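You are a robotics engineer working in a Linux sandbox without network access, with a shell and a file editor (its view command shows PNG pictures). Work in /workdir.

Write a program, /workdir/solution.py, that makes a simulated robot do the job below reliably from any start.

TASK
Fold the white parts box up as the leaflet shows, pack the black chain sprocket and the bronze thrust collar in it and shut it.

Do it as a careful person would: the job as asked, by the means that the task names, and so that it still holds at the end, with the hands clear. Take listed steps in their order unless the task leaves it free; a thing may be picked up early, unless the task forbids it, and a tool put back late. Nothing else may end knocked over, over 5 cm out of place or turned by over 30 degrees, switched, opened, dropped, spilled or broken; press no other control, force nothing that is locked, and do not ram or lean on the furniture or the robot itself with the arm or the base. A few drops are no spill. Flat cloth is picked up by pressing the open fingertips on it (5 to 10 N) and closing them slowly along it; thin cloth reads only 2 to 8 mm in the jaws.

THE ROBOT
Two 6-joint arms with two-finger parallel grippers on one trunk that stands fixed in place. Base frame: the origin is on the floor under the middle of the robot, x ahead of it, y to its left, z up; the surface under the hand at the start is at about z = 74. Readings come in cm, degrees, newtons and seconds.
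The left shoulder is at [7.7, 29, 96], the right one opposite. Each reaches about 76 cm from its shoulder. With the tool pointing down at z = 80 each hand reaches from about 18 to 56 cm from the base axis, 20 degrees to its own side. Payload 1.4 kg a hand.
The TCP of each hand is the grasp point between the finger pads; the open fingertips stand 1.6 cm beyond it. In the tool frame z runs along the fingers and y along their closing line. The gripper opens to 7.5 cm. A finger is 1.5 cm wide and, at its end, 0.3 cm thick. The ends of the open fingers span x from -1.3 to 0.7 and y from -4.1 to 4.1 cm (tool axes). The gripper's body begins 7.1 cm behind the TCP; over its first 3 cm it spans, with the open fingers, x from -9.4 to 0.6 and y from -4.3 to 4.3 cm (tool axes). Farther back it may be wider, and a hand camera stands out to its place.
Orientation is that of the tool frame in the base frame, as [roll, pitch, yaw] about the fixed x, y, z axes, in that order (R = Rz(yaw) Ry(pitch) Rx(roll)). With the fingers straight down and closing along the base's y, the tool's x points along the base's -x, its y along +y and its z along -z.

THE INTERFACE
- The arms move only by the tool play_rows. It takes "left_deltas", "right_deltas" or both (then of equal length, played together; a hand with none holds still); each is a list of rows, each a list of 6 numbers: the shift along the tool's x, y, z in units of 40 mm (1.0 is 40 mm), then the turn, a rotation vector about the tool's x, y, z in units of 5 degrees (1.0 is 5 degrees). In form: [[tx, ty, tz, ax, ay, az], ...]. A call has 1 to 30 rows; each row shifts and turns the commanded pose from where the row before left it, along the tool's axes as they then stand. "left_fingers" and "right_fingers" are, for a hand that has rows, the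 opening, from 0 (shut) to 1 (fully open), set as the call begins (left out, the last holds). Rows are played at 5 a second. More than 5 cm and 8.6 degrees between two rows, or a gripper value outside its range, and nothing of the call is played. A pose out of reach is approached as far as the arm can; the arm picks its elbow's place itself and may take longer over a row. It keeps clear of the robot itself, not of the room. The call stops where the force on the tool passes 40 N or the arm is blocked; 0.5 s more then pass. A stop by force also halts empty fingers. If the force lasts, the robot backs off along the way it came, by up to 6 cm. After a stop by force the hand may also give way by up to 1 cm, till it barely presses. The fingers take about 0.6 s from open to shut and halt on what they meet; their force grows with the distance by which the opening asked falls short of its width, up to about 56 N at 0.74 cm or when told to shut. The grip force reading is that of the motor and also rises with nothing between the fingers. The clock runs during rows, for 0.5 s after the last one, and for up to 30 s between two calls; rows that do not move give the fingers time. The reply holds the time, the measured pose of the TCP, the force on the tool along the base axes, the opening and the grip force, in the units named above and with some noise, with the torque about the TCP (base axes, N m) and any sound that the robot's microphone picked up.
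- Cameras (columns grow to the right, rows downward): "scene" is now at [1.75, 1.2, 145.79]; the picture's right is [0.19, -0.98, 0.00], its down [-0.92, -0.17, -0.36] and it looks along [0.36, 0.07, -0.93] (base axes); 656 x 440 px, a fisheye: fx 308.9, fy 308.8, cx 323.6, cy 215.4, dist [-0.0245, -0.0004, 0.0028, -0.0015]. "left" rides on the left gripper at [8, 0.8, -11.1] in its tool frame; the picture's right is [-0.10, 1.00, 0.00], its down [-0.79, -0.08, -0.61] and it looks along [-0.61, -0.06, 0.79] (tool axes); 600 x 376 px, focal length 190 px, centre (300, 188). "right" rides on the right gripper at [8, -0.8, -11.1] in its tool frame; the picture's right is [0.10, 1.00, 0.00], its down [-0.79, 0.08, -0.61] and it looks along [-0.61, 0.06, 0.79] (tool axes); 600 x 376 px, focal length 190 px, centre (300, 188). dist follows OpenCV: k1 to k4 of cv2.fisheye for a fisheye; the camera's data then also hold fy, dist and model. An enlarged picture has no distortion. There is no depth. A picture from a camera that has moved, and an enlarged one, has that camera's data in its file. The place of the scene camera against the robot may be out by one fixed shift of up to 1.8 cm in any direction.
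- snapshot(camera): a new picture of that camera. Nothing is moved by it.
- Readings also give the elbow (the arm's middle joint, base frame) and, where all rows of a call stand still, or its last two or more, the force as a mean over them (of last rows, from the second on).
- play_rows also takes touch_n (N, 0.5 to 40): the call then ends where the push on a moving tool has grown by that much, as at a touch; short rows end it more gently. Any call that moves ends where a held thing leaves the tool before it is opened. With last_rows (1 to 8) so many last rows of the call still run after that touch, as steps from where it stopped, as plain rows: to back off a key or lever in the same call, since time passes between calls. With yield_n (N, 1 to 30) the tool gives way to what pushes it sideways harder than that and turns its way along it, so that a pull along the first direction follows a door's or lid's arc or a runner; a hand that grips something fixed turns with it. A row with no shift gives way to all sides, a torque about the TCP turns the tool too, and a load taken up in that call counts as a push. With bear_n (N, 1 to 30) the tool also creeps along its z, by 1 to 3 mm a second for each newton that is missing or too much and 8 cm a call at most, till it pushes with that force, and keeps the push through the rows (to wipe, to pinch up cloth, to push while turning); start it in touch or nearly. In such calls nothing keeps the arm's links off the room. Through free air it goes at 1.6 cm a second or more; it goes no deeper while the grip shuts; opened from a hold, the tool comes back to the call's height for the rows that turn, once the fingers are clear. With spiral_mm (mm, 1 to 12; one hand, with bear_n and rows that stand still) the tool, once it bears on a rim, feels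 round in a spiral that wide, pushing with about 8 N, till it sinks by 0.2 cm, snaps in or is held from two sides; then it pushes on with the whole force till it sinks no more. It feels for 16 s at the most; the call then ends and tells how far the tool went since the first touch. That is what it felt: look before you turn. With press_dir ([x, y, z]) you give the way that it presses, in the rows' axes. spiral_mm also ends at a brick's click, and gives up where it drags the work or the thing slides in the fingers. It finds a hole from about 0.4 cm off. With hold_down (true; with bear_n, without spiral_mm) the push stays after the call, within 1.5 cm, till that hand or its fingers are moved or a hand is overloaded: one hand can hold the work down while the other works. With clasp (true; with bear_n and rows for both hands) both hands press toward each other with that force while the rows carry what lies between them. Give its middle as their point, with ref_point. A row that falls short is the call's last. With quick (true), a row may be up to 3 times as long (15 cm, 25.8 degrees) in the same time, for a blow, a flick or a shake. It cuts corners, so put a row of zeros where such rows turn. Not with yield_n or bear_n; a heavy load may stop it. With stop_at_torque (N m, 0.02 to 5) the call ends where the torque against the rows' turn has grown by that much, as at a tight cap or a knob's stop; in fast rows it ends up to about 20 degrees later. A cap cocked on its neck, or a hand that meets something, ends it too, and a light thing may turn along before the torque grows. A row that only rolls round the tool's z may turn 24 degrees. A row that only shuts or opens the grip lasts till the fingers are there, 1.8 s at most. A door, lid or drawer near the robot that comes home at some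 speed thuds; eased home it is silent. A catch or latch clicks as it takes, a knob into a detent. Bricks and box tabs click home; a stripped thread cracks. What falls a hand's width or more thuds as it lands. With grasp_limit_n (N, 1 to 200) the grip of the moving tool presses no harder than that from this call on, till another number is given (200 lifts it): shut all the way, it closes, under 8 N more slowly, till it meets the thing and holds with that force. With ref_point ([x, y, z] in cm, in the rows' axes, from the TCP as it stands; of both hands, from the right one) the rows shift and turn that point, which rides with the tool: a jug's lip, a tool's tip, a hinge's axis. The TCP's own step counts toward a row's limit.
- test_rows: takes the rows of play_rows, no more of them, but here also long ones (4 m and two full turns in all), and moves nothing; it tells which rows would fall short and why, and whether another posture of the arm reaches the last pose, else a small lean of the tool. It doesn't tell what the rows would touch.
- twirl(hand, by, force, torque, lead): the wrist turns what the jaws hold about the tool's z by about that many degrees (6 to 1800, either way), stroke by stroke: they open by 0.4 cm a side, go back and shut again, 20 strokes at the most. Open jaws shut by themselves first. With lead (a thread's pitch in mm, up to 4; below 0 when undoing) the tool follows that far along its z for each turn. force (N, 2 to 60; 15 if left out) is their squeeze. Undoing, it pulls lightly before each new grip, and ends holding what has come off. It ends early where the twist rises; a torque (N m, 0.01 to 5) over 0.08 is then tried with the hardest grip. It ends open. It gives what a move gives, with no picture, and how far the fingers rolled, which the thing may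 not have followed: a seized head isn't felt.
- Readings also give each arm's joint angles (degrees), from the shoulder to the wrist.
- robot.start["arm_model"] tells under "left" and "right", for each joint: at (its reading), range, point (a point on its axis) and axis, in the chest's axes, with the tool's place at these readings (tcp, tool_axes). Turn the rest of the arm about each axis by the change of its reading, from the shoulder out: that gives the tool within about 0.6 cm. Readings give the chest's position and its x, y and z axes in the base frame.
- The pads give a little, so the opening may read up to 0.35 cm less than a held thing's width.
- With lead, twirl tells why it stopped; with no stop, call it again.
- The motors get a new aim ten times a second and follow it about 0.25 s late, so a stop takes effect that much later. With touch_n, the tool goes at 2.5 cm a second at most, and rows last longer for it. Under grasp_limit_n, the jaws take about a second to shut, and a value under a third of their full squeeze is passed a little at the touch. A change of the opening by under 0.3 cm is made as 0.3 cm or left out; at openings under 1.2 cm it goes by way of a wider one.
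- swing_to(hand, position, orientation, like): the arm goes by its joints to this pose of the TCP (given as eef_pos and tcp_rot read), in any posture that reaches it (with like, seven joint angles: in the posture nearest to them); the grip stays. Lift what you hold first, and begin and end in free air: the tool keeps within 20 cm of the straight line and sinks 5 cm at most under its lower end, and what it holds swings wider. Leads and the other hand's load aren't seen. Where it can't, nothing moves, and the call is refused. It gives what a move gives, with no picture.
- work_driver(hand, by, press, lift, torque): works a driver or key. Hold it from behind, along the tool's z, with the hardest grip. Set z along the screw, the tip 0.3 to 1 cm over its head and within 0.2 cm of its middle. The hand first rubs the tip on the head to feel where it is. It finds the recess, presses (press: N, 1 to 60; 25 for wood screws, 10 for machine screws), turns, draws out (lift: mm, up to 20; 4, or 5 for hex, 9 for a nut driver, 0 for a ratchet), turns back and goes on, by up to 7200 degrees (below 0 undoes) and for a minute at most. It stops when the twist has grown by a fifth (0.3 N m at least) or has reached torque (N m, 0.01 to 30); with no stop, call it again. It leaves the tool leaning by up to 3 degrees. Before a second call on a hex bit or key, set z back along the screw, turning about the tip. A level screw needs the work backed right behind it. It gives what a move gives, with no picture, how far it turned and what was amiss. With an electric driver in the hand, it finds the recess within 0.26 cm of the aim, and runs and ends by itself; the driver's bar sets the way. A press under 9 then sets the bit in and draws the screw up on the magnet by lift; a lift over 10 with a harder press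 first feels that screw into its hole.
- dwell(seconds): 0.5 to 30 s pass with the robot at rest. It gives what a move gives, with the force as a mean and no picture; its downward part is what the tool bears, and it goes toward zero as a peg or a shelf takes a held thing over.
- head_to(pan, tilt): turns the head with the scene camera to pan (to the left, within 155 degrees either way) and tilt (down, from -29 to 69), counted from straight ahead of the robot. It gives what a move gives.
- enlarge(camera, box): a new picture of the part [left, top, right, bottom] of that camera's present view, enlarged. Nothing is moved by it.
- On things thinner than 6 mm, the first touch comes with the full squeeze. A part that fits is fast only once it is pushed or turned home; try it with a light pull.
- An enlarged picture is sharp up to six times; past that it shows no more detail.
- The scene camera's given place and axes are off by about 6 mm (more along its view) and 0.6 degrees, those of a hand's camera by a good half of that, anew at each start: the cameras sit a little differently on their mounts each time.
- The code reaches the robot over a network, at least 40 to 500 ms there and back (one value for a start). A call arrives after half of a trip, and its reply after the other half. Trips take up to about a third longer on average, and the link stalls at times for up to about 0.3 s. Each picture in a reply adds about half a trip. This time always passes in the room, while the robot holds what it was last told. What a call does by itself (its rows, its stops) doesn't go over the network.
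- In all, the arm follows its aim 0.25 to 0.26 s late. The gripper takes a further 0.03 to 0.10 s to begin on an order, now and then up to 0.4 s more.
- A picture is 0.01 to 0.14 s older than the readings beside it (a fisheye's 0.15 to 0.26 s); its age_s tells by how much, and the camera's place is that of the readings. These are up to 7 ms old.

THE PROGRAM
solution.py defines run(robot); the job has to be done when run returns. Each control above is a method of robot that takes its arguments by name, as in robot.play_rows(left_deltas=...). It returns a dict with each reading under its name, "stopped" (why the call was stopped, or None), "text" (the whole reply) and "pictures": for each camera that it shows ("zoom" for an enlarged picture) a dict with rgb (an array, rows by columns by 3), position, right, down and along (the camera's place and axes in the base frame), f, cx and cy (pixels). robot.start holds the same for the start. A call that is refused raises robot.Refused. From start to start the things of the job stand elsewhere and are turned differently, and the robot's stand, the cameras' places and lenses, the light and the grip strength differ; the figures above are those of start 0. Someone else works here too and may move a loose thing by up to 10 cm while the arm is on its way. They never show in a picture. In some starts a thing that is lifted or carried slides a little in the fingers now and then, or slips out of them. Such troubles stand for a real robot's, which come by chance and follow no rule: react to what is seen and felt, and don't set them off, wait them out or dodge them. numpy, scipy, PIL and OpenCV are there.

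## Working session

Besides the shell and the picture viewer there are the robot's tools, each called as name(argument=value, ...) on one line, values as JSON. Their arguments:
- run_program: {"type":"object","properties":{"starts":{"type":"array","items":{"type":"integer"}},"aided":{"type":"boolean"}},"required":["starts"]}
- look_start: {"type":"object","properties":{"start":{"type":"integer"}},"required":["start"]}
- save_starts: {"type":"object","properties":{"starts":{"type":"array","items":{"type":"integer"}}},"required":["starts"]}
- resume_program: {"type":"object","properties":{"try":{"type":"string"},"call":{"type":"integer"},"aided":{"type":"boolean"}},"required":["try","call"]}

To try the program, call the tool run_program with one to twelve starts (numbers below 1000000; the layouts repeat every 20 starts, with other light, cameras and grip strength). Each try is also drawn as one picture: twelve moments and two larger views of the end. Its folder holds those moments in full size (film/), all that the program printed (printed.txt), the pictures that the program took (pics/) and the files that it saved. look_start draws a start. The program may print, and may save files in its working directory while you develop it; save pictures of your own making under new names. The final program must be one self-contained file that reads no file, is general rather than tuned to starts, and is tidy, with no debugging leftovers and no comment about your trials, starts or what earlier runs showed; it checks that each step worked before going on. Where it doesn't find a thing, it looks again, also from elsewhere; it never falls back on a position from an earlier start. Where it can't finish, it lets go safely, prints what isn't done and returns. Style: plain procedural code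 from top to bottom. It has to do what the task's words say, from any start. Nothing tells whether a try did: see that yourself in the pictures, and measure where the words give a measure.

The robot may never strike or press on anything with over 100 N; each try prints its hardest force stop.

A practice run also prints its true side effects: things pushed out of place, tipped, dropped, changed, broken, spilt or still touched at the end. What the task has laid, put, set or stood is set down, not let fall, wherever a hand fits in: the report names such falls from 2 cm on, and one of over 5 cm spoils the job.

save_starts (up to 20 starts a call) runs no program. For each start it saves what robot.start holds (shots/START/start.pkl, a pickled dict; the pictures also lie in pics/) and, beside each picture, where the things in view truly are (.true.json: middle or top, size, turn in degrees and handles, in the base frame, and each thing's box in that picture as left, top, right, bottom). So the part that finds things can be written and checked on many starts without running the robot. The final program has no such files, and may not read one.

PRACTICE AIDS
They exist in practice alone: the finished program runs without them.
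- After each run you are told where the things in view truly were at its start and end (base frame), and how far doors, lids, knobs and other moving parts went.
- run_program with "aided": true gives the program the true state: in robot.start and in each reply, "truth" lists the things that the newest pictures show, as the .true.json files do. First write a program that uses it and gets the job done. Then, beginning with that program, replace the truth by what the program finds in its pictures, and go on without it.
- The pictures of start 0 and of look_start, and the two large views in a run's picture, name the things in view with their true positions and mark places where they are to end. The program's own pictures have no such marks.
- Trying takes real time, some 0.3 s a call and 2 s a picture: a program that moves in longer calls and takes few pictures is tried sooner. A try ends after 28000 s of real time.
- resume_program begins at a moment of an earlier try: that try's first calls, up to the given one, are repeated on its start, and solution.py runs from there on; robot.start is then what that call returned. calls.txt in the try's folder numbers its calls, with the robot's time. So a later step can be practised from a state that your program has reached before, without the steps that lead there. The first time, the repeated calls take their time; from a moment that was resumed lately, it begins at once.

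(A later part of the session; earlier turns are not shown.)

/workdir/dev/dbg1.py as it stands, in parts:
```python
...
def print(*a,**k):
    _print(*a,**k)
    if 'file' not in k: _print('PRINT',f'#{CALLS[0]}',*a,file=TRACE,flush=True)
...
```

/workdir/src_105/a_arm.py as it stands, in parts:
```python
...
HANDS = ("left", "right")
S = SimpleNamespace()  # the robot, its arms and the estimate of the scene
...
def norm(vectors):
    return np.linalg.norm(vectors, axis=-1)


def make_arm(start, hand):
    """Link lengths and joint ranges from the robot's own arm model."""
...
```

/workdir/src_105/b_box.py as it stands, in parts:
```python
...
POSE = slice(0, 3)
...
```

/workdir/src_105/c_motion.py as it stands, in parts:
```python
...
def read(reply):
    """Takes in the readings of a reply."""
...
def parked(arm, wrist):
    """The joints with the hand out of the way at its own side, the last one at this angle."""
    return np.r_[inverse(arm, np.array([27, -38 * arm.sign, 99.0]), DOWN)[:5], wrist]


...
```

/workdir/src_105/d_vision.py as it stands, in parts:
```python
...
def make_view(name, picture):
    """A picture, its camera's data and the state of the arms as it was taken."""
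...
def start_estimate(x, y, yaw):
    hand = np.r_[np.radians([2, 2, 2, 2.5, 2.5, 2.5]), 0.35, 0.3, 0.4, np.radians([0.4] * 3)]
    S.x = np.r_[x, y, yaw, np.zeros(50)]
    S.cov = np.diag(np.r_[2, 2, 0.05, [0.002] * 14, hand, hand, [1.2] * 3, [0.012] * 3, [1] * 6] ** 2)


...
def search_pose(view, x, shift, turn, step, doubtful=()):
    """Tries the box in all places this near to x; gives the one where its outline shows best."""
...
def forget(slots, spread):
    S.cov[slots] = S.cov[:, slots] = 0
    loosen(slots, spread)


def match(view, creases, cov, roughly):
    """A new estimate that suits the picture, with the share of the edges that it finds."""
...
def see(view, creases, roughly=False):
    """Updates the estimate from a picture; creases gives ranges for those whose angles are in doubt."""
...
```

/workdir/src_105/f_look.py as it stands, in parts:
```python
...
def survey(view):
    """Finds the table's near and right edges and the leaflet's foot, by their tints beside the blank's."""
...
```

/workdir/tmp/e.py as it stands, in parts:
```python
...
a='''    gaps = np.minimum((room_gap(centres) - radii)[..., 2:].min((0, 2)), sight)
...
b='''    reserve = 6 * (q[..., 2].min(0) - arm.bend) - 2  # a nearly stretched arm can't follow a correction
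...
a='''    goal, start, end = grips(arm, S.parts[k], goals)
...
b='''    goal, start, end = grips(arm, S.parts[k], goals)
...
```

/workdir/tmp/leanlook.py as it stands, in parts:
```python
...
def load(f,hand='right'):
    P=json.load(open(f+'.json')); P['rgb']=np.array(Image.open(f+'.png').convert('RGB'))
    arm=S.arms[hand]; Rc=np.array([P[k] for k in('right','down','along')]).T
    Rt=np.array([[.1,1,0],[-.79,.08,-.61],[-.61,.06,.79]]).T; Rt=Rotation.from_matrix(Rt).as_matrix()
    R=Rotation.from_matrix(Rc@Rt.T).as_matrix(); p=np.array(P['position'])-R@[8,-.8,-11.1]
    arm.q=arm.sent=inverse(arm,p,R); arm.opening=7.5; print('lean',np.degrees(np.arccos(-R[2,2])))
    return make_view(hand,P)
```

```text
truly, at the start (base frame, cm): white parts box middle [32.4, 17.6, 74.1], turned 30.0 degrees; black chain sprocket middle [61.4, -4.3, 74.8], turned 59.0 degrees; white parts box inside top [32.4, 17.7, 74.3], turned 30.0 degrees; bronze thrust collar middle [49.8, -3.9, 74.8], turned 116.0 degrees; white parts box back wall middle [27.2, 26.5, 74.1], turned to -0.0 degrees (shut 90.0, open 0.0); white parts box right back ear middle [36.2, 31.7, 74.1], turned to 0.0 degrees (shut 90.0, open 0.0); white parts box right side middle [41.4, 22.8, 74.1], turned to -0.0 degrees (shut 90.0, open 0.0); white parts box left front ear middle [28.7, 3.4, 74.1], turned to -0.0 degrees (shut 90.0, open 0.0); white parts box left back ear middle [18.3, 21.1, 74.1], turned to 0.0 degrees (shut 90.0, open 0.0); white parts box lid middle [22.2, 35.1, 74.1], turned to -0.0 degrees (shut 90.0, open 0.0); white parts box left side middle [23.5, 12.3, 74.1], turned to -0.0 degrees (shut 90.0, open 0.0); white parts box inner wall middle [40.8, 3.3, 74.1], turned to -0.0 degrees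 (shut 90.0, open 0.0); white parts box right lid wing middle [30.0, 40.1, 74.1], turned to 0.0 degrees (shut 90.0, open 0.0); white parts box front wall middle [37.7, 8.6, 74.1], turned to -0.0 degrees (shut 90.0, open 0.0); white parts box wall top middle [39.3, 5.9, 74.1], turned to -0.0 degrees (shut 90.0, open 0.0); white parts box right front ear middle [46.6, 14.0, 74.1], turned to -0.0 degrees (shut 90.0, open 0.0)
truly, at the end (base frame, cm): white parts box middle [40.0, 3.7, 74.1], turned -7.0 degrees; black chain sprocket middle [37.3, 3.9, 75.1], turned 73.0 degrees; white parts box inside top [40.0, 3.9, 74.3], turned -7.0 degrees; bronze thrust collar middle [42.8, 0.9, 75.1], turned 162.0 degrees; white parts box left back ear middle [36.3, 11.6, 76.8], turned to 89.5 degrees (shut 90.0, open 0.0); white parts box back wall middle [41.0, 11.4, 76.9], turned to 87.8 degrees (shut 90.0, open 0.0); white parts box left lid wing middle [32.9, 5.1, 77.2], turned to 88.6 degrees (shut 90.0, open 0.0); white parts box right back ear middle [45.6, 10.4, 76.9], turned to 89.5 degrees (shut 90.0, open 0.0); white parts box left side middle [32.5, 4.7, 76.9], turned to 91.2 degrees (shut 90.0, open 0.0); white parts box lid middle [40.1, 4.4, 79.3], turned to 94.8 degrees (shut 90.0, open 0.0); white parts box wall top middle [39.1, -3.6, 79.7], turned to 86.4 degrees (shut 90.0, open 0.0); white parts box front wall middle [39.1, -3.9, 76.9], turned to 89.5 degrees (shut 90.0, open 0.0); white parts box inner wall middle [39.1, -3.2, 77.0], turned to 92.9 degrees (shut 90.0, open 0.0); white parts box lid flap middle [39.2, -2.7, 76.7], turned to 85.0 degrees (shut 90.0, open 0.0); white parts box right lid wing middle [47.2, 3.3, 77.2], turned to 91.6 degrees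 (shut 90.0, open 0.0); white parts box right side middle [47.6, 2.8, 76.9], turned to 89.8 degrees (shut 90.0, open 0.0)
truly, parts that move: white parts box back wall turns from 90 (shut) to 0 (open) degrees: -0 at the start, -1.5 to 90.5 on the way, 87.8 at the end; white parts box right back ear turns from 90 (shut) to 0 (open) degrees: 0 at the start, 0 to 147.2 on the way, 89.5 at the end; white parts box right side turns from 90 (shut) to 0 (open) degrees: -0 at the start, -0 to 126.3 on the way, 89.8 at the end; white parts box left front ear turns from 90 (shut) to 0 (open) degrees: -0 at the start, -0 to 145.9 on the way, 89.6 at the end; white parts box left back ear turns from 90 (shut) to 0 (open) degrees: 0 at the start, 0 to 150.7 on the way, 89.5 at the end; white parts box lid turns from 90 (shut) to 0 (open) degrees: -0 at the start, -0.3 to 94.8 on the way, 94.8 at the end; white parts box left side turns from 90 (shut) to 0 (open) degrees: -0 at the start, -0 to 134 on the way, 91.2 at the end; white parts box inner wall turns from 90 (shut) to 0 (open) degrees: -0 at the start, -0 to 121.8 on the way, 92.9 at the end
a pose is out of the left arm's reach; trying again
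The box is folded, packed and shut.

start 134: the program ran to its end; ended at 1242 s after 605 calls; force stops 2, the hardest at 40 N; side effects: none; picture: runs/105_start134/film.png
truly, at the start (base frame, cm): white parts box middle [32.8, 12.2, 74.1], turned -37.0 degrees; black chain sprocket middle [24.3, -14.6, 74.8], turned -173.0 degrees; white parts box inside top [32.9, 12.3, 74.3], turned -37.0 degrees; bronze thrust collar middle [48.2, -5.2, 74.8], turned 149.0 degrees; white parts box back wall middle [39.1, 20.5, 74.1], turned to -0.0 degrees (shut 90.0, open 0.0); white parts box left back ear middle [30.7, 26.7, 74.1], turned to 0.0 degrees (shut 90.0, open 0.0); white parts box left side middle [24.5, 18.5, 74.1], turned to -0.0 degrees (shut 90.0, open 0.0); white parts box right back ear middle [47.3, 14.1, 74.1], turned to 0.0 degrees (shut 90.0, open 0.0); white parts box right side middle [41.2, 5.9, 74.1], turned to -0.0 degrees (shut 90.0, open 0.0); white parts box lid middle [45.1, 28.4, 74.1], turned to 0.0 degrees (shut 90.0, open 0.0); white parts box front wall middle [26.5, 3.9, 74.1], turned to -0.0 degrees (shut 90.0, open 0.0); white parts box left lid wing middle [37.9, 34.3, 74.1], turned to 0.0 degrees (shut 90.0, open 0.0); white parts box right lid wing middle [52.7, 23.1, 74.1], turned to 0.0 degrees (shut 90.0, open 0.0); white parts box left front ear middle [18.4, 10.3, 74.1], turned to -0.0 degrees (shut 90.0, open 0.0); white parts box wall top middle [24.7, 1.4, 74.1], turned to -0.0 degrees (shut 90.0, open 0.0); white parts box right front ear middle [34.9, -2.2, 74.1], turned to -0.0 degrees (shut 90.0, open 0.0)
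truly, at the end (base frame, cm): white parts box middle [37.0, -0.6, 74.1], turned -10.0 degrees; black chain sprocket middle [34.5, -0.9, 75.1], turned -135.0 degrees; white parts box inside top [37.0, -0.4, 74.3], turned -10.0 degrees; bronze thrust collar middle [39.8, -3.8, 75.1], turned -162.0 degrees; white parts box wall top middle [35.7, -7.8, 79.7], turned to 86.7 degrees (shut 90.0, open 0.0); white parts box front wall middle [35.7, -8.1, 76.9], turned to 89.5 degrees (shut 90.0, open 0.0); white parts box left back ear middle [33.6, 7.5, 76.9], turned to 89.5 degrees (shut 90.0, open 0.0); white parts box inner wall middle [35.8, -7.4, 77.0], turned to 92.6 degrees (shut 90.0, open 0.0); white parts box lid flap middle [35.9, -7.0, 77.4], turned to 87.7 degrees (shut 90.0, open 0.0); white parts box back wall middle [38.3, 7.1, 76.9], turned to 87.7 degrees (shut 90.0, open 0.0); white parts box right back ear middle [42.9, 5.9, 76.9], turned to 89.5 degrees (shut 90.0, open 0.0); white parts box left lid wing middle [30.1, 1.0, 77.6], turned to 93.7 degrees (shut 90.0, open 0.0); white parts box left side middle [29.4, 0.7, 76.9], turned to 89.2 degrees (shut 90.0, open 0.0); white parts box lid middle [37.1, 0.1, 79.7], turned to 92.1 degrees (shut 90.0, open 0.0); white parts box right lid wing middle [44.2, -1.4, 77.6], turned to 89.9 degrees (shut 90.0, open 0.0); white parts box right side middle [44.6, -1.9, 76.9], turned to 89.2 degrees (shut 90.0, open 0.0)
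truly, parts that move: white parts box back wall turns from 90 (shut) to 0 (open) degrees: -0 at the start, -2.4 to 90.5 on the way, 87.7 at the end; white parts box left back ear turns from 90 (shut) to 0 (open) degrees: 0 at the start, 0 to 150.8 on the way, 89.5 at the end; white parts box left side turns from 90 (shut) to 0 (open) degrees: -0 at the start, -0 to 130.1 on the way, 89.2 at the end; white parts box right back ear turns from 90 (shut) to 0 (open) degrees: 0 at the start, -2 to 152 on the way, 89.5 at the end; white parts box right side turns from 90 (shut) to 0 (open) degrees: -0 at the start, -0 to 135.4 on the way, 89.2 at the end; white parts box lid turns from 90 (shut) to 0 (open) degrees: 0 at the start, -0.3 to 92.1 on the way, 92.1 at the end; white parts box front wall turns from 90 (shut) to 0 (open) degrees: -0 at the start, -0.1 to 90.5 on the way, 89.5 at the end; white parts box left lid wing turns from 90 (shut) to 0 (open) degrees: 0 at the start, 0 to 159.2 on the way, 93.7 at the end
The box is folded, packed and shut.

start 136: the program ran to its end; ended at 1267 s after 645 calls; force stops 1, the hardest at 40 N; side effects: none; picture: runs/105_start136/film.png
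truly, at the start (base frame, cm): white parts box middle [41.6, 17.2, 74.1], turned 23.0 degrees; black chain sprocket middle [39.6, -10.8, 74.8], turned 36.0 degrees; white parts box inside top [41.5, 17.4, 74.3], turned 23.0 degrees; bronze thrust collar middle [55.8, -18.3, 74.8], turned 134.0 degrees; white parts box left back ear middle [28.0, 22.6, 74.1], turned to 0.0 degrees (shut 90.0, open 0.0); white parts box left side middle [32.0, 13.2, 74.1], turned to -0.0 degrees (shut 90.0, open 0.0); white parts box back wall middle [37.5, 26.8, 74.1], turned to -0.0 degrees (shut 90.0, open 0.0); white parts box left lid wing middle [24.9, 32.6, 74.1], turned to 0.0 degrees (shut 90.0, open 0.0); white parts box lid middle [33.6, 35.9, 74.1], turned to 0.0 degrees (shut 90.0, open 0.0); white parts box left front ear middle [36.0, 3.7, 74.1], turned to -0.0 degrees (shut 90.0, open 0.0); white parts box right back ear middle [47.1, 30.7, 74.1], turned to 0.0 degrees (shut 90.0, open 0.0); white parts box front wall middle [45.7, 7.6, 74.1], turned to -0.0 degrees (shut 90.0, open 0.0); white parts box right side middle [51.2, 21.3, 74.1], turned to -0.0 degrees (shut 90.0, open 0.0); white parts box wall top middle [46.9, 4.8, 74.1], turned to -0.0 degrees (shut 90.0, open 0.0); white parts box right lid wing middle [42.1, 39.9, 74.1], turned to 0.0 degrees (shut 90.0, open 0.0); white parts box right front ear middle [55.2, 11.9, 74.1], turned to -0.0 degrees (shut 90.0, open 0.0)
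truly, at the end (base frame, cm): white parts box middle [38.7, -1.3, 74.1], turned -1.0 degrees; black chain sprocket middle [36.1, -1.8, 75.1], turned 136.0 degrees; white parts box inside top [38.7, -1.2, 74.3], turned -1.0 degrees; bronze thrust collar middle [42.1, -4.5, 75.1], turned -147.0 degrees; white parts box wall top middle [38.6, -8.7, 79.7], turned to 87.1 degrees (shut 90.0, open 0.0); white parts box front wall middle [38.6, -9.0, 76.9], turned to 89.5 degrees (shut 90.0, open 0.0); white parts box inner wall middle [38.6, -8.3, 77.0], turned to 92.2 degrees (shut 90.0, open 0.0); white parts box lid flap middle [38.6, -7.8, 77.4], turned to 87.5 degrees (shut 90.0, open 0.0); white parts box left back ear middle [34.2, 6.1, 76.8], turned to 89.5 degrees (shut 90.0, open 0.0); white parts box back wall middle [38.9, 6.4, 76.9], turned to 87.7 degrees (shut 90.0, open 0.0); white parts box right back ear middle [43.6, 5.9, 76.9], turned to 89.5 degrees (shut 90.0, open 0.0); white parts box left side middle [31.1, -1.2, 76.9], turned to 91.2 degrees (shut 90.0, open 0.0); white parts box left lid wing middle [31.5, -0.8, 77.6], turned to 88.9 degrees (shut 90.0, open 0.0); white parts box lid middle [38.7, -0.6, 79.7], turned to 92.2 degrees (shut 90.0, open 0.0)
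truly, parts that move: white parts box left back ear turns from 90 (shut) to 0 (open) degrees: 0 at the start, 0 to 150.4 on the way, 89.5 at the end; white parts box left side turns from 90 (shut) to 0 (open) degrees: -0 at the start, -0 to 133.9 on the way, 91.2 at the end; white parts box back wall turns from 90 (shut) to 0 (open) degrees: -0 at the start, -3.6 to 90.5 on the way, 87.7 at the end; white parts box left lid wing turns from 90 (shut) to 0 (open) degrees: 0 at the start, 0 to 153.3 on the way, 88.9 at the end; white parts box lid turns from 90 (shut) to 0 (open) degrees: 0 at the start, -0.3 to 92.2 on the way, 92.2 at the end; white parts box left front ear turns from 90 (shut) to 0 (open) degrees: -0 at the start, -0 to 147.2 on the way, 89.6 at the end; white parts box right back ear turns from 90 (shut) to 0 (open) degrees: 0 at the start, 0 to 149.1 on the way, 89.5 at the end; white parts box front wall turns from 90 (shut) to 0 (open) degrees: -0 at the start, -0.1 to 90.5 on the way, 89.5 at the end
a part isn't where it was; trying again
the right hand stopped short: stopped in row 3 (right hand): the force on the tool passed its limit at 40 N (the readings are from after the stop); the commanded pose is now the measured one; trying again
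The box is folded, packed and shut.

start 140: the program ran to its end; ended at 1525 s after 681 calls; force stops 1, the hardest at 40 N; side effects: none; picture: runs/105_start140/film.png
truly, at the start (base frame, cm): white parts box middle [39.0, 14.9, 74.1], turned 6.0 degrees; black chain sprocket middle [40.5, -20.7, 74.8], turned -58.0 degrees; white parts box inside top [39.0, 15.1, 74.3], turned 6.0 degrees; bronze thrust collar middle [61.5, -8.5, 74.8], turned -108.0 degrees; white parts box left side middle [28.7, 13.7, 74.1], turned to -0.0 degrees (shut 90.0, open 0.0); white parts box left front ear middle [29.8, 3.6, 74.1], turned to -0.0 degrees (shut 90.0, open 0.0); white parts box left back ear middle [27.6, 23.9, 74.1], turned to 0.0 degrees (shut 90.0, open 0.0); white parts box front wall middle [40.2, 4.5, 74.1], turned to -0.0 degrees (shut 90.0, open 0.0); white parts box back wall middle [37.9, 25.3, 74.1], turned to -0.0 degrees (shut 90.0, open 0.0); white parts box wall top middle [40.5, 1.5, 74.1], turned to -0.0 degrees (shut 90.0, open 0.0); white parts box inner wall middle [40.9, -1.6, 74.1], turned to -0.0 degrees (shut 90.0, open 0.0); white parts box right side middle [49.4, 16.1, 74.1], turned to -0.0 degrees (shut 90.0, open 0.0); white parts box left lid wing middle [27.5, 34.4, 74.1], turned to 0.0 degrees (shut 90.0, open 0.0); white parts box right front ear middle [50.5, 5.9, 74.1], turned to -0.0 degrees (shut 90.0, open 0.0); white parts box right back ear middle [48.2, 26.3, 74.1], turned to 0.0 degrees (shut 90.0, open 0.0); white parts box lid middle [36.8, 35.1, 74.1], turned to 0.0 degrees (shut 90.0, open 0.0)
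truly, at the end (base frame, cm): white parts box middle [37.0, 2.0, 74.1], turned -8.0 degrees; black chain sprocket middle [34.5, 1.8, 75.1], turned -11.0 degrees; white parts box inside top [37.1, 2.1, 74.3], turned -8.0 degrees; bronze thrust collar middle [39.9, -1.3, 75.1], turned -44.0 degrees; white parts box left back ear middle [33.4, 9.9, 76.9], turned to 89.5 degrees (shut 90.0, open 0.0); white parts box back wall middle [38.1, 9.7, 76.9], turned to 87.9 degrees (shut 90.0, open 0.0); white parts box wall top middle [36.0, -5.3, 79.7], turned to 88.7 degrees (shut 90.0, open 0.0); white parts box right back ear middle [42.7, 8.6, 76.9], turned to 89.5 degrees (shut 90.0, open 0.0); white parts box front wall middle [36.0, -5.6, 76.9], turned to 89.5 degrees (shut 90.0, open 0.0); white parts box inner wall middle [36.1, -4.9, 76.9], turned to 90.6 degrees (shut 90.0, open 0.0); white parts box left lid wing middle [30.1, 3.4, 77.2], turned to 94.0 degrees (shut 90.0, open 0.0); white parts box lid flap middle [36.2, -4.5, 76.7], turned to 85.0 degrees (shut 90.0, open 0.0); white parts box left side middle [29.4, 3.0, 76.9], turned to 89.7 degrees (shut 90.0, open 0.0); white parts box lid middle [37.1, 2.7, 79.3], turned to 94.8 degrees (shut 90.0, open 0.0); white parts box right lid wing middle [44.1, 1.5, 77.2], turned to 94.4 degrees (shut 90.0, open 0.0)
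truly, parts that move: white parts box left side turns from 90 (shut) to 0 (open) degrees: -0 at the start, -0 to 130.3 on the way, 89.7 at the end; white parts box left front ear turns from 90 (shut) to 0 (open) degrees: -0 at the start, -0 to 145.9 on the way, 89.6 at the end; white parts box left back ear turns from 90 (shut) to 0 (open) degrees: 0 at the start, 0 to 150.5 on the way, 89.5 at the end; white parts box front wall turns from 90 (shut) to 0 (open) degrees: -0 at the start, -0.3 to 90.5 on the way, 89.5 at the end; white parts box back wall turns from 90 (shut) to 0 (open) degrees: -0 at the start, -3.3 to 90.5 on the way, 87.9 at the end; white parts box wall top turns from 90 (shut) to 0 (open) degrees: -0 at the start, -0.3 to 89.9 on the way, 88.7 at the end; white parts box inner wall turns from 90 (shut) to 0 (open) degrees: -0 at the start, -0 to 133.3 on the way, 90.6 at the end; white parts box right side turns from 90 (shut) to 0 (open) degrees: -0 at the start, -0 to 131.2 on the way, 89.8 at the end
the left hand stopped short: stopped in row 2 (left hand): the force on the tool passed its limit at 40 N (the readings are from after the stop); the commanded pose is now the measured one; trying again
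a part isn't where it was; trying again
The box is folded, packed and shut.
```

```bash
cd /workdir && ls runs/105_start128/pics | grep png | tr '\n' ' '; sed -n '/^def largest/,/^def /p;/^def find_box/,/^def /p;/^def overview/,/^def /p;/^def see(/,/^def /p' src/*.py; grep -n "HEAD_POSES =" src/*.py; python3 -c "
import cv2,glob,numpy as np
f=sorted(glob.glob('runs/105_start128/pics/*scene.png')); ims=[cv2.imread(x) for x in f][:4]; ims+=[ims[0]*0]*(4-len(ims))
cv2.imwrite('tmp/a.png',np.vstack([np.hstack(ims[:2]),np.hstack(ims[2:])]))"
```

```text
000_left.png 000_right.png 000_scene.png 004_scene.png 006_scene.png 008_scene.png def see(view, creases, roughly=False):
    """Updates the estimate from a picture; creases gives ranges for those whose angles are in doubt."""
    S.x[PLAY] = 0
    forget(PLAY, SLOP)
    loosen(CREASES, 0.02 * (S.x[CREASES] > 0.1))
    best = match(view, creases, S.cov, roughly)
    if best.share < 0.8:
        loosen(PLAY, 5 * SLOP)
        unmoved = S.cov.copy()
        loosen(POSE, [1.5, 1.5, 0.07])
        for cov, enough in ((S.cov, 0.8), (unmoved, 0.6)):
            if best.share < enough:
                best = max(best, match(view, creases, cov, roughly), key=lambda found: found.share)
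    lid = np.degrees(best.x[SLOT["back"]] + best.x[SLOT["lid"]])
    if best.share < (np.interp(lid, [120, 175], [0.55, 0.3]) if angle("front") > 45 else 0.68):  # folded, it shows less
        return False
    S.x, S.cov, S.good, S.share = best.x, best.cov, best.good, best.share
    return True


# ---------------------------------------------------------------- placing the box within the arms' reach

def plate_gap(points):
def overview(pan, tilt):
    """A picture of the table from the head, with both arms out of the way."""
    for arm in S.arms.values():
        park(arm)
    read(S.robot.head_to(pan=pan, tilt=tilt))
    return picture("scene")


def from_above(view, xs, ys, height=0):
def largest(mask):
    mask = cv2.morphologyEx(mask.astype(np.uint8), cv2.MORPH_OPEN, np.ones((3, 3)))
    _, labels, stats, _ = cv2.connectedComponentsWithStats(mask, connectivity=4)
    if len(stats) < 2:
        raise Failed("the table and the leaflet aren't seen")
    return labels == 1 + stats[1:, cv2.CC_STAT_AREA].argmax()


def survey(view):
def find_box(shift, turn):
    """Finds the box from the head, up to so many cm and degrees from where it is thought to be."""
    for pan, tilt in HEAD_POSES:
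        view, before = overview(pan, tilt), S.x.copy()
        S.x = search_pose(view, S.x, shift, turn, 1.4, S.doubt)
        forget(POSE, [2, 2, 0.08])
        if see(view, S.doubt):
            S.doubt, S.way = {name: (angle(name) - 15, angle(name) + 15) for name in S.doubt}, None
            return view
        S.x = before
    raise Failed("the box isn't found")


def along_plate(y):
src/f_look.py:5:HEAD_POSES = ((10, 62), (-10, 55), (30, 68))  # pan and tilt
```

View /workdir/tmp/a.png

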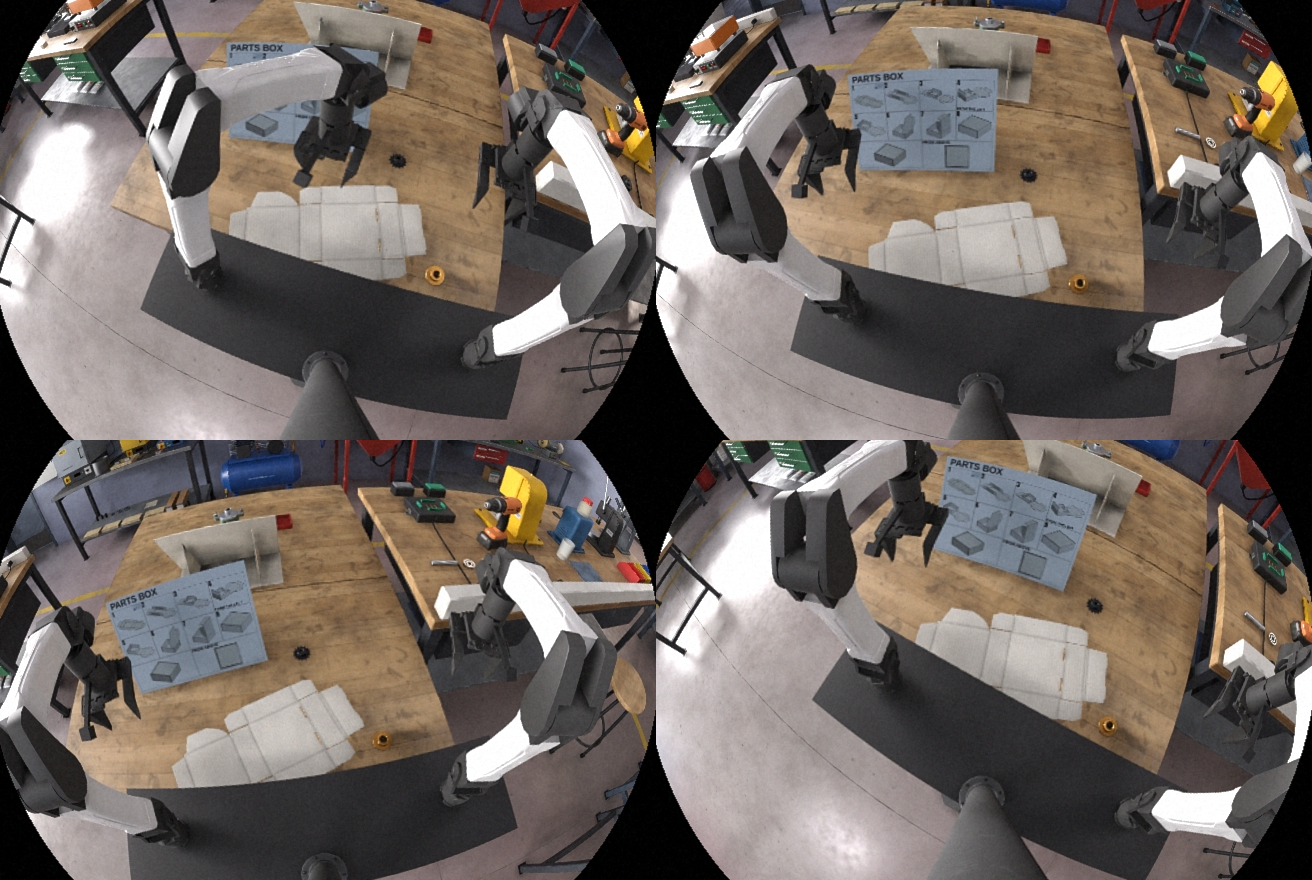

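```bash
cd /workdir && export OMP_NUM_THREADS=1 && sed -n '/^def edges_in_view/,/^def see(/p' src/d_vision.py; sed -n '/^def plate_gap/,/^def margins/p' src/e_plan.py | head -30; sed -n '/^def survey/,/^def /p' src/f_look.py
```

```text
def edges_in_view(view, x, doubtful=()):
    """The rims that should show as steps from white to dark, but for those that doubtful creases move."""
    frames, (eye, axes, twists) = panel_frames(x), camera_pose(view, x)
    R = frames[0][EDGE_PANEL]
    points = np.einsum("nij,nj->ni", R, EDGE) + frames[1][EDGE_PANEL]
    outward, to_eye = np.einsum("nij,nj->ni", R, EDGE_OUT), (eye - points) / norm(eye - points)[:, None]
    face = R[:, :, 2] * np.sign(np.where(EDGE_FOLDED, (to_eye * R[:, :, 2]).sum(1), EDGE[:, 2]))[:, None]
    face_on, cut_on = (to_eye * face).sum(1), (to_eye * outward).sum(1)
    darkward = outward * face_on[:, None] - face * cut_on[:, None]
    rounded = points + 1.1 * HALF_CARD * darkward * (EDGE_FOLDED / norm(darkward))[:, None]
    pixels = project(view, eye, axes, points)
    slopes = np.stack([project(view, eye, axes, points + 0.01 * e) - pixels for e in np.eye(3)], -1) * 100
    along = np.einsum("nij,nj->ni", slopes, np.cross(face, outward))
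    across = along[:, ::-1] * [1, -1] / (norm(along)[:, None] + 1e-9)
    across *= np.sign(np.einsum("ni,nij,nj->n", across, slopes, darkward))[:, None]
    gradient = np.einsum("ni,nij->nj", across, slopes)
    cut_width = -2 * HALF_CARD * (gradient * face).sum(1)
    beside = 2.5 * gradient / (norm(gradient)[:, None] ** 2 + 1e-9)
    hidden = panels_on_rays(frames, eye, rounded, 0.15)[0]
    covered, backed = panels_on_rays(frames, eye, rounded + beside, 0.15)
    white = (face_on > 0.15) | panels_on_rays(frames, eye, points - beside, -0.15)[1]
    on_table = eye[0] + to_eye[:, 0] * (eye[2] - TABLE) / -np.maximum(to_eye[:, 2], 0.01) > S.table_edge + 2
    clear = ~hidden & ~covered & ~MOVES[:, [NAMES.index(name) for name in doubtful]].any(1)[EDGE_PANEL]
    lit = ~EDGE_FOLDED | (face[:, 2] > 0.5) | (points[:, 2] > TABLE + 5.4)
    outline = clear & (face_on > 0.15) & ~backed & on_table & lit
    seen = (outline | clear & white & (cut_width > 1.5) & ~EDGE_FOLDED) & ((points - eye) @ axes[:, 2] > 2)
    seen &= in_plain_view(view, x, eye, points, pixels)
    box = np.zeros_like(twists)
    box[:2], box[2:17] = shifting(np.eye(3)[:2]), turning(*frames[2:])
    wrench = np.c_[np.cross(points, gradient), gradient]
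    jacobian = wrench @ (box - twists).T
    jacobian[:, CREASES] *= MOVES[EDGE_PANEL, 1:]
    glare = to_eye[:, 2] < 0.55  # the table behind these may shine as brightly as the card
    return SimpleNamespace(seen=seen, glare=glare, outline=outline, points=points, outward=outward,
                           pixels=pixels, across=across, jacobian=jacobian)


def find_steps(view, pixels, across, reach):
    """The offset and height of the best step from white to dark within reach of each pixel."""
    half = max(2, int(reach / 2))
    offsets = np.arange(-2 * reach - half, 2 * reach + half + 1) * 0.5
    line, along = pixels[:, None] + across[:, None] * offsets[:, None], across[:, None, ::-1] * [1, -1]
    profiles = np.mean([sample(view.white, line + k * along) for k in (-2, 0, 2)], 0)
    kernel = np.r_[np.ones(half), 0, -np.ones(half)] / half
    steps = np.lib.stride_tricks.sliding_window_view(profiles, len(kernel), axis=1) @ kernel
    offsets = offsets[half:-half]
    best = np.clip((steps * (1 - 0.3 * (offsets / reach) ** 2)).argmax(1), 1, len(offsets) - 2)
    low, peak, high = (steps[np.arange(len(best)), best + k] for k in (-1, 0, 1))
    return offsets[best] + np.clip(0.25 * (low - high) / np.minimum(low - 2 * peak + high, -1e-6), -0.5, 0.5), peak


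def fit(view, x, prior, covariance, reaches, doubtful=()):
    """Moves the estimate x until the edges lie on the picture's. Also tells which of them do."""
    trust = np.linalg.inv(covariance)
    for reach in reaches:
        edges = edges_in_view(view, x, doubtful)
        offset, height = find_steps(view, edges.pixels, edges.across, reach)
        found = edges.seen & (height > max(8, 0.3 * np.percentile(np.r_[0, height[edges.seen]], 80)))
        J, change = edges.jacobian, np.zeros(len(x))
        for scale in np.maximum(0.5, reach * 0.5 * 0.7 ** np.arange(5)):
            weight = 0.15 * found / (1 + ((offset - J @ change) / scale) ** 2) ** 2 / scale ** 2
            information = (J.T * weight) @ J + trust
            change = np.linalg.solve(information, (J.T * weight) @ offset + trust @ (prior - x))
        x = x + change
    return x, np.linalg.inv(information), found | edges.seen & ~edges.glare, found & (abs(offset - J @ change) < 1)


def start_estimate(x, y, yaw):
    hand = np.r_[np.radians([2, 2, 2, 2.5, 2.5, 2.5]), 0.35, 0.3, 0.4, np.radians([0.4] * 3)]
    S.x = np.r_[x, y, yaw, np.zeros(50)]
    S.cov = np.diag(np.r_[2, 2, 0.05, [0.002] * 14, hand, hand, [1.2] * 3, [0.012] * 3, [1] * 6] ** 2)


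def loosen(slots, spread):
    """Makes the estimate that much less sure of these entries."""
    S.cov[slots, slots] += np.diag(np.broadcast_to(np.square(spread), np.shape(S.x[slots])))


def fingertip_pixel(view, expected):
    """The apex of the dark finger that points up the picture near this pixel, or None."""
    corner = np.round(expected).astype(int) - 16
    patch = view.rgb[corner[1]:corner[1] + 36, corner[0]:corner[0] + 33, 0].astype(np.float32)
    patch = cv2.GaussianBlur(cv2.resize(patch, None, fx=4, fy=4, interpolation=cv2.INTER_CUBIC), (0, 0), 2)
    finger, ground = np.percentile(patch[-8:], 10), np.median(patch)
    labels = cv2.connectedComponents((patch < (finger + ground) / 2).astype(np.uint8))[1]
    rows, columns = np.nonzero(labels == labels[-1, patch[-1].argmin()])
    widths = np.bincount(rows - rows.min(), minlength=13)
    if ground < 1.6 * finger or rows.min() < 4 or widths[6] < 14 or not 18 <= widths[12] <= 28:
        return None
    return corner + (np.array([columns[rows < rows.min() + 5].mean(), rows.min() - 0.5]) - 1.5) / 4


def fit_fingertips(view):
    """Places a hand's camera against its own fingertips."""
    arm, slots = S.arms[view.name], np.r_[MOUNT[view.name]][6:]
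    _, _, p, R = forward(arm, link_angles(arm, *view.arms[arm.hand][:2], S.x) + S.x[PLAY])
    for side in (-1, 1):
        tip = p + R @ (APEX * [1, side, 1] + [0, side * arm.opening / 2, 0])
        expected, *moved = [project(view, *camera_pose(view, x)[:2], tip)
                            for x in [S.x, *(S.x + 1e-4 * np.eye(len(S.x))[slots])]]
        found = fingertip_pixel(view, expected)
        if found is not None:
            J = np.zeros((2, len(S.x)))
            J[:, slots] = (moved - expected).T / 1e-4
            gain = S.cov @ J.T @ np.linalg.inv(J @ S.cov @ J.T + 0.7 ** 2 * np.eye(2))
            S.x, S.cov = S.x + gain @ (found - expected), S.cov - gain @ J @ S.cov


def search_pose(view, x, shift, turn, step, doubtful=()):
    """Tries the box in all places this near to x; gives the one where its outline shows best."""
    edges, (eye, axes, _) = edges_in_view(view, x, doubtful), camera_pose(view, x)
    chosen = np.nonzero(edges.outline & ((EDGE_PANEL > 0) | (step < 0.6)))[0][::2]
    rim = edges.points[chosen] - [*x[:2], 0]
    outward = edges.outward[chosen] * np.where(EDGE_PANEL[chosen] > 0, 0.8 * step, 0.24)[:, None]
    rows, columns = np.indices(view.white.shape)
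    light = np.pad(np.log(view.white + 5), 1, constant_values=np.nan)
    light[1:-1, 1:-1][behind_fingers(view, np.stack([columns, rows], -1))] = np.nan
    steps = np.arange(-(shift // step), shift // step + 1) * step
    places = np.stack(np.meshgrid(steps, steps, [0]), -1).reshape(-1, 1, 3)
    best, pose = -np.inf, x[POSE]
    for yaw in np.arange(-(turn // (3 * step)), turn // (3 * step) + 1) * 3 * step:
        sides = []
        for side in (-1.3, 1):
            points = (rim + side * outward) @ spin(2, np.radians(yaw)).T + places + [*x[:2], 0]
            pixels = np.clip(project(view, eye, axes, points) + 1.5, 0, np.array(light.shape[::-1]) - 1).astype(int)
            sides.append(light[pixels[..., 1], pixels[..., 0]])
        score = np.nansum(np.clip(sides[0] - sides[1], -0.2, 0.4) - 0.1, 1) - 0.05 * norm(places[:, 0])
        if score.max() - 0.01 * abs(yaw) > best:
            best, pose = score.max() - 0.01 * abs(yaw), x[POSE] + places[score.argmax(), 0] + [0, 0, np.radians(yaw)]
    return np.r_[pose, x[3:]]


def search_angles(view, x, ranges):
    """Tries these creases at all angles in their ranges; gives the estimate where the edges show best."""
    grid = list(product(*[np.linspace(low, high, int((high - low) / 3) + 1) for low, high in ranges.values()]))
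    trials, heights = np.tile(x, (len(grid), 1)), []
    trials[:, [SLOT[name] for name in ranges]] = np.radians(grid)
    for trial in trials:
        edges = edges_in_view(view, trial)
        offset, height = find_steps(view, edges.pixels[edges.seen], edges.across[edges.seen], 3)
        heights.append(height * np.exp(-(offset / 2.5) ** 2))
    full = 0.7 * np.percentile(np.concatenate(heights + [[15]]), 90)
    scores = [np.sum(np.clip(height / full, 0, 1) - 0.4) for height in heights]
    return trials[np.argmax(scores - 1.5 * abs(trials - x).sum(1))]


def forget(slots, spread):
    S.cov[slots] = S.cov[:, slots] = 0
    loosen(slots, spread)


def match(view, creases, cov, roughly):
    """A new estimate that suits the picture, with the share of the edges that it finds."""
    x, prior, cov = S.x.copy(), S.x.copy(), cov.copy()
    if roughly:
        x = fit(view, search_pose(view, x, 6, 9, 0.75), prior, cov, (16, 12))[0]
    elif cov[0, 0] > 0.5:
        x = search_pose(view, x, min(5, 2 * cov[0, 0] ** 0.5), 100 * cov[2, 2] ** 0.5, 0.5, creases)
    x = fit(view, x, prior, cov, (9, 5, 3), creases)[0]
    for wall in dict.fromkeys(lineage(name)[-2] for name in creases):
        x = search_angles(view, x, {name: creases[name] for name in creases if wall in lineage(name)})
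    for slot in map(SLOT.get, creases):
        prior[slot] = x[slot]
        cov[slot] = cov[:, slot] = 0
        cov[slot, slot] = 0.01
    x, cov, seen, good = fit(view, x, prior, cov, (4, 3, 2))
    return SimpleNamespace(x=x, cov=cov, good=good, share=good.sum() / max(seen.sum(), 50))


def see(view, creases, roughly=False):
def plate_gap(points):
    """Distance from the robot's own base plate."""
    beyond = points[..., ::2] - [17.8, 86.5]
    return norm(np.maximum(beyond, 0)) + np.minimum(beyond.max(-1), 0)


def room_gap(points):
    """Distance from the base plate, from the leaflet and from the top of the higher bench at the table's end."""
    x, y, z = np.moveaxis(points, -1, 0)
    along, behind, up = np.moveaxis((points - S.leaflet.foot) @ S.leaflet.axes, -1, 0)
    leaflet = np.max([-behind, abs(along) - S.leaflet.half_width, up - 32], 0) - 0.7
    bench = np.max([S.table_edge + 26 - x, y - S.table_end - 3, abs(z - 91) - 9], 0)
    return np.min([plate_gap(points), leaflet, bench], 0)


def parts_gap(points):
    """Distance from the parts that lie on the table."""
    gaps = [norm(points - [*place, TABLE]) - 2.8 for place in S.parts]
    return np.min(gaps + [np.full(points.shape[:-1], 99)], 0)


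def blank_rims(boxes):
    """Points along the blank's edges with the box in each of these places."""
    turns, shifts = panel_frames(np.r_[0, 0, 0, S.x[3:]])[:2]
    rim = (np.einsum("nij,nj->ni", turns[EDGE_PANEL], EDGE) + shifts[EDGE_PANEL])[::8]
    return (spin(2, boxes[:, None, 2]) @ rim[..., None])[..., 0] + np.c_[boxes[:, :2], 0 * boxes[:, 0]][:, None]


def margins(way, boxes):
def survey(view):
    """Finds the table's near and right edges and the leaflet's foot, by their tints beside the blank's."""
    colours, grid, _ = from_above(view, np.arange(8, 85, 0.5), np.arange(-55, 65, 0.5))
    warmth = colours[..., 0] / colours[..., 2]
    warmth /= np.median(warmth[norm(grid - S.x[:2]) < 7])
    wood = largest(warmth > 1.3)
    S.table_edge = np.percentile(grid[wood.argmax(0), 0, 0][wood.sum(0) > 40], 30)
    S.table_end = np.median(grid[0, wood.argmax(1), 1][wood.sum(1) > 40])
    hull = cv2.convexHull(grid[largest((warmth < 0.87) & (grid[..., 0] > S.table_edge + 10))].astype(np.float32))
    corners = cv2.approxPolyDP(hull, 1.2, True)[:, 0]
    sides = np.roll(corners, -1, axis=0) - corners
    k = np.argmin(sides[:, 1] + corners[:, 0] + sides[:, 0] / 2)
    S.leaflet = SimpleNamespace(foot=np.r_[corners[k] + sides[k] / 2, TABLE], half_width=norm(sides[k]) / 2 + 2,
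                                axes=spin(2, np.arctan2(sides[k, 1], sides[k, 0])) @ spin(0, np.radians(-20)))


def find_discs(view, xs, ys):
```

```bash
cd /workdir && export OMP_NUM_THREADS=1 && cat > tmp/first_look.py <<'E'
import sys,json,pickle,glob,re
src=''.join(open(f).read() for f in sorted(glob.glob('src/[a-y]_*.py'))); exec(compile(src,'SRC','exec'))
LAY=[(39,14.9,6),(43.1,10.2,0),(40.1,18.2,12),(38.8,12.5,9),(31.2,20.8,-15),(38.7,28.8,0),(39.1,4.6,0),(43.4,20.4,14),(30,4,19),(32.4,17.6,30),(40.4,20.8,7),(28.4,18.3,-17),(40.9,16.2,-27),(39.6,19.6,-4),(32.9,12.2,-37),(31.9,14.1,25),(41.6,17.3,23),(30.7,15.1,-17),(28.8,29.9,-160),(33.8,5.4,-4)]
d=sys.argv[1]; n=int(d.split('start')[1])%20
st=pickle.load(open(f'shots/{n}/start.pkl','rb')); S.arms={h:make_arm(st,h) for h in HANDS}; read(dict(st,stopped=None))
for a in S.arms.values(): a.q=a.sent=a.aim=parked(a,0)
f=sorted(glob.glob(d+'/pics/*scene.png'))[1]; j=json.load(open(f[:-3]+'json')); j['rgb']=cv2.imread(f)[:,:,::-1].copy(); v=make_view('scene',j)
out=d[5:]
start_estimate(38,15,0); S.table_edge=10; x0=search_pose(v,S.x,22,180,1.4,{})
for edge in (10,19):
    start_estimate(38,15,0); S.table_edge=edge; S.x=x0.copy(); forget(POSE,[2,2,.08]); S.share=0
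    ok=see(v,{}); b=match(v,{},S.cov,False) if not ok else S
    out+=f' | {int(ok)} {b.share:.2f} {norm(b.x[:2]-LAY[n][:2]):.1f} {np.degrees(b.x[2])-LAY[n][2]:.0f}'
if ok:
    survey(v); out+=f' edge {S.table_edge:.0f} end {S.table_end:.0f}'
print(out)
E
ls -d runs/10[35]_start* runs/09[48]_start* | xargs -P2 -n1 python3 tmp/first_look.py > tmp/o.txt; sort -k4 -n tmp/o.txt | head -12; echo; sort -k9 -n tmp/o.txt | head -5
```

```text
105_start128 | 0 0.67 1.6 -0 | 1 0.92 1.5 -0 edge 20 end -40
094_start68 | 1 0.70 0.6 0 | 1 0.94 0.6 0 edge 20 end -39
098_start108 | 1 0.70 0.3 -0 | 1 0.92 0.3 -0 edge 19 end -40
094_start69 | 1 0.73 1.1 0 | 1 0.93 1.1 0 edge 20 end -36
103_start115 | 1 0.74 0.8 -1 | 1 0.93 0.8 -1 edge 19 end -38
094_start71 | 1 0.75 1.0 -1 | 1 0.94 1.0 -1 edge 19 end -38
103_start111 | 1 0.75 0.2 -0 | 1 0.95 0.2 -0 edge 19 end -39
103_start118 | 1 0.76 0.3 -0 | 1 0.92 0.4 -0 edge 20 end -34
105_start138 | 1 0.77 0.4 -0 | 1 0.94 0.4 -0 edge 20 end -34
105_start129 | 1 0.80 1.0 0 | 1 0.90 1.0 0 edge 19 end -33
094_start64 | 1 0.83 0.2 -0 | 1 0.90 0.2 -0 edge 18 end -30
098_start109 | 1 0.83 0.4 1 | 1 0.95 0.4 1 edge 19 end -34

094_start64 | 1 0.83 0.2 -0 | 1 0.90 0.2 -0 edge 18 end -30
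094_start65 | 1 0.90 0.6 0 | 1 0.90 0.6 0 edge 18 end -34
098_start64 | 1 0.84 0.2 -0 | 1 0.90 0.2 -0 edge 18 end -30
105_start129 | 1 0.80 1.0 0 | 1 0.90 1.0 0 edge 19 end -33
098_start108 | 1 0.70 0.3 -0 | 1 0.92 0.3 -0 edge 19 end -40
```

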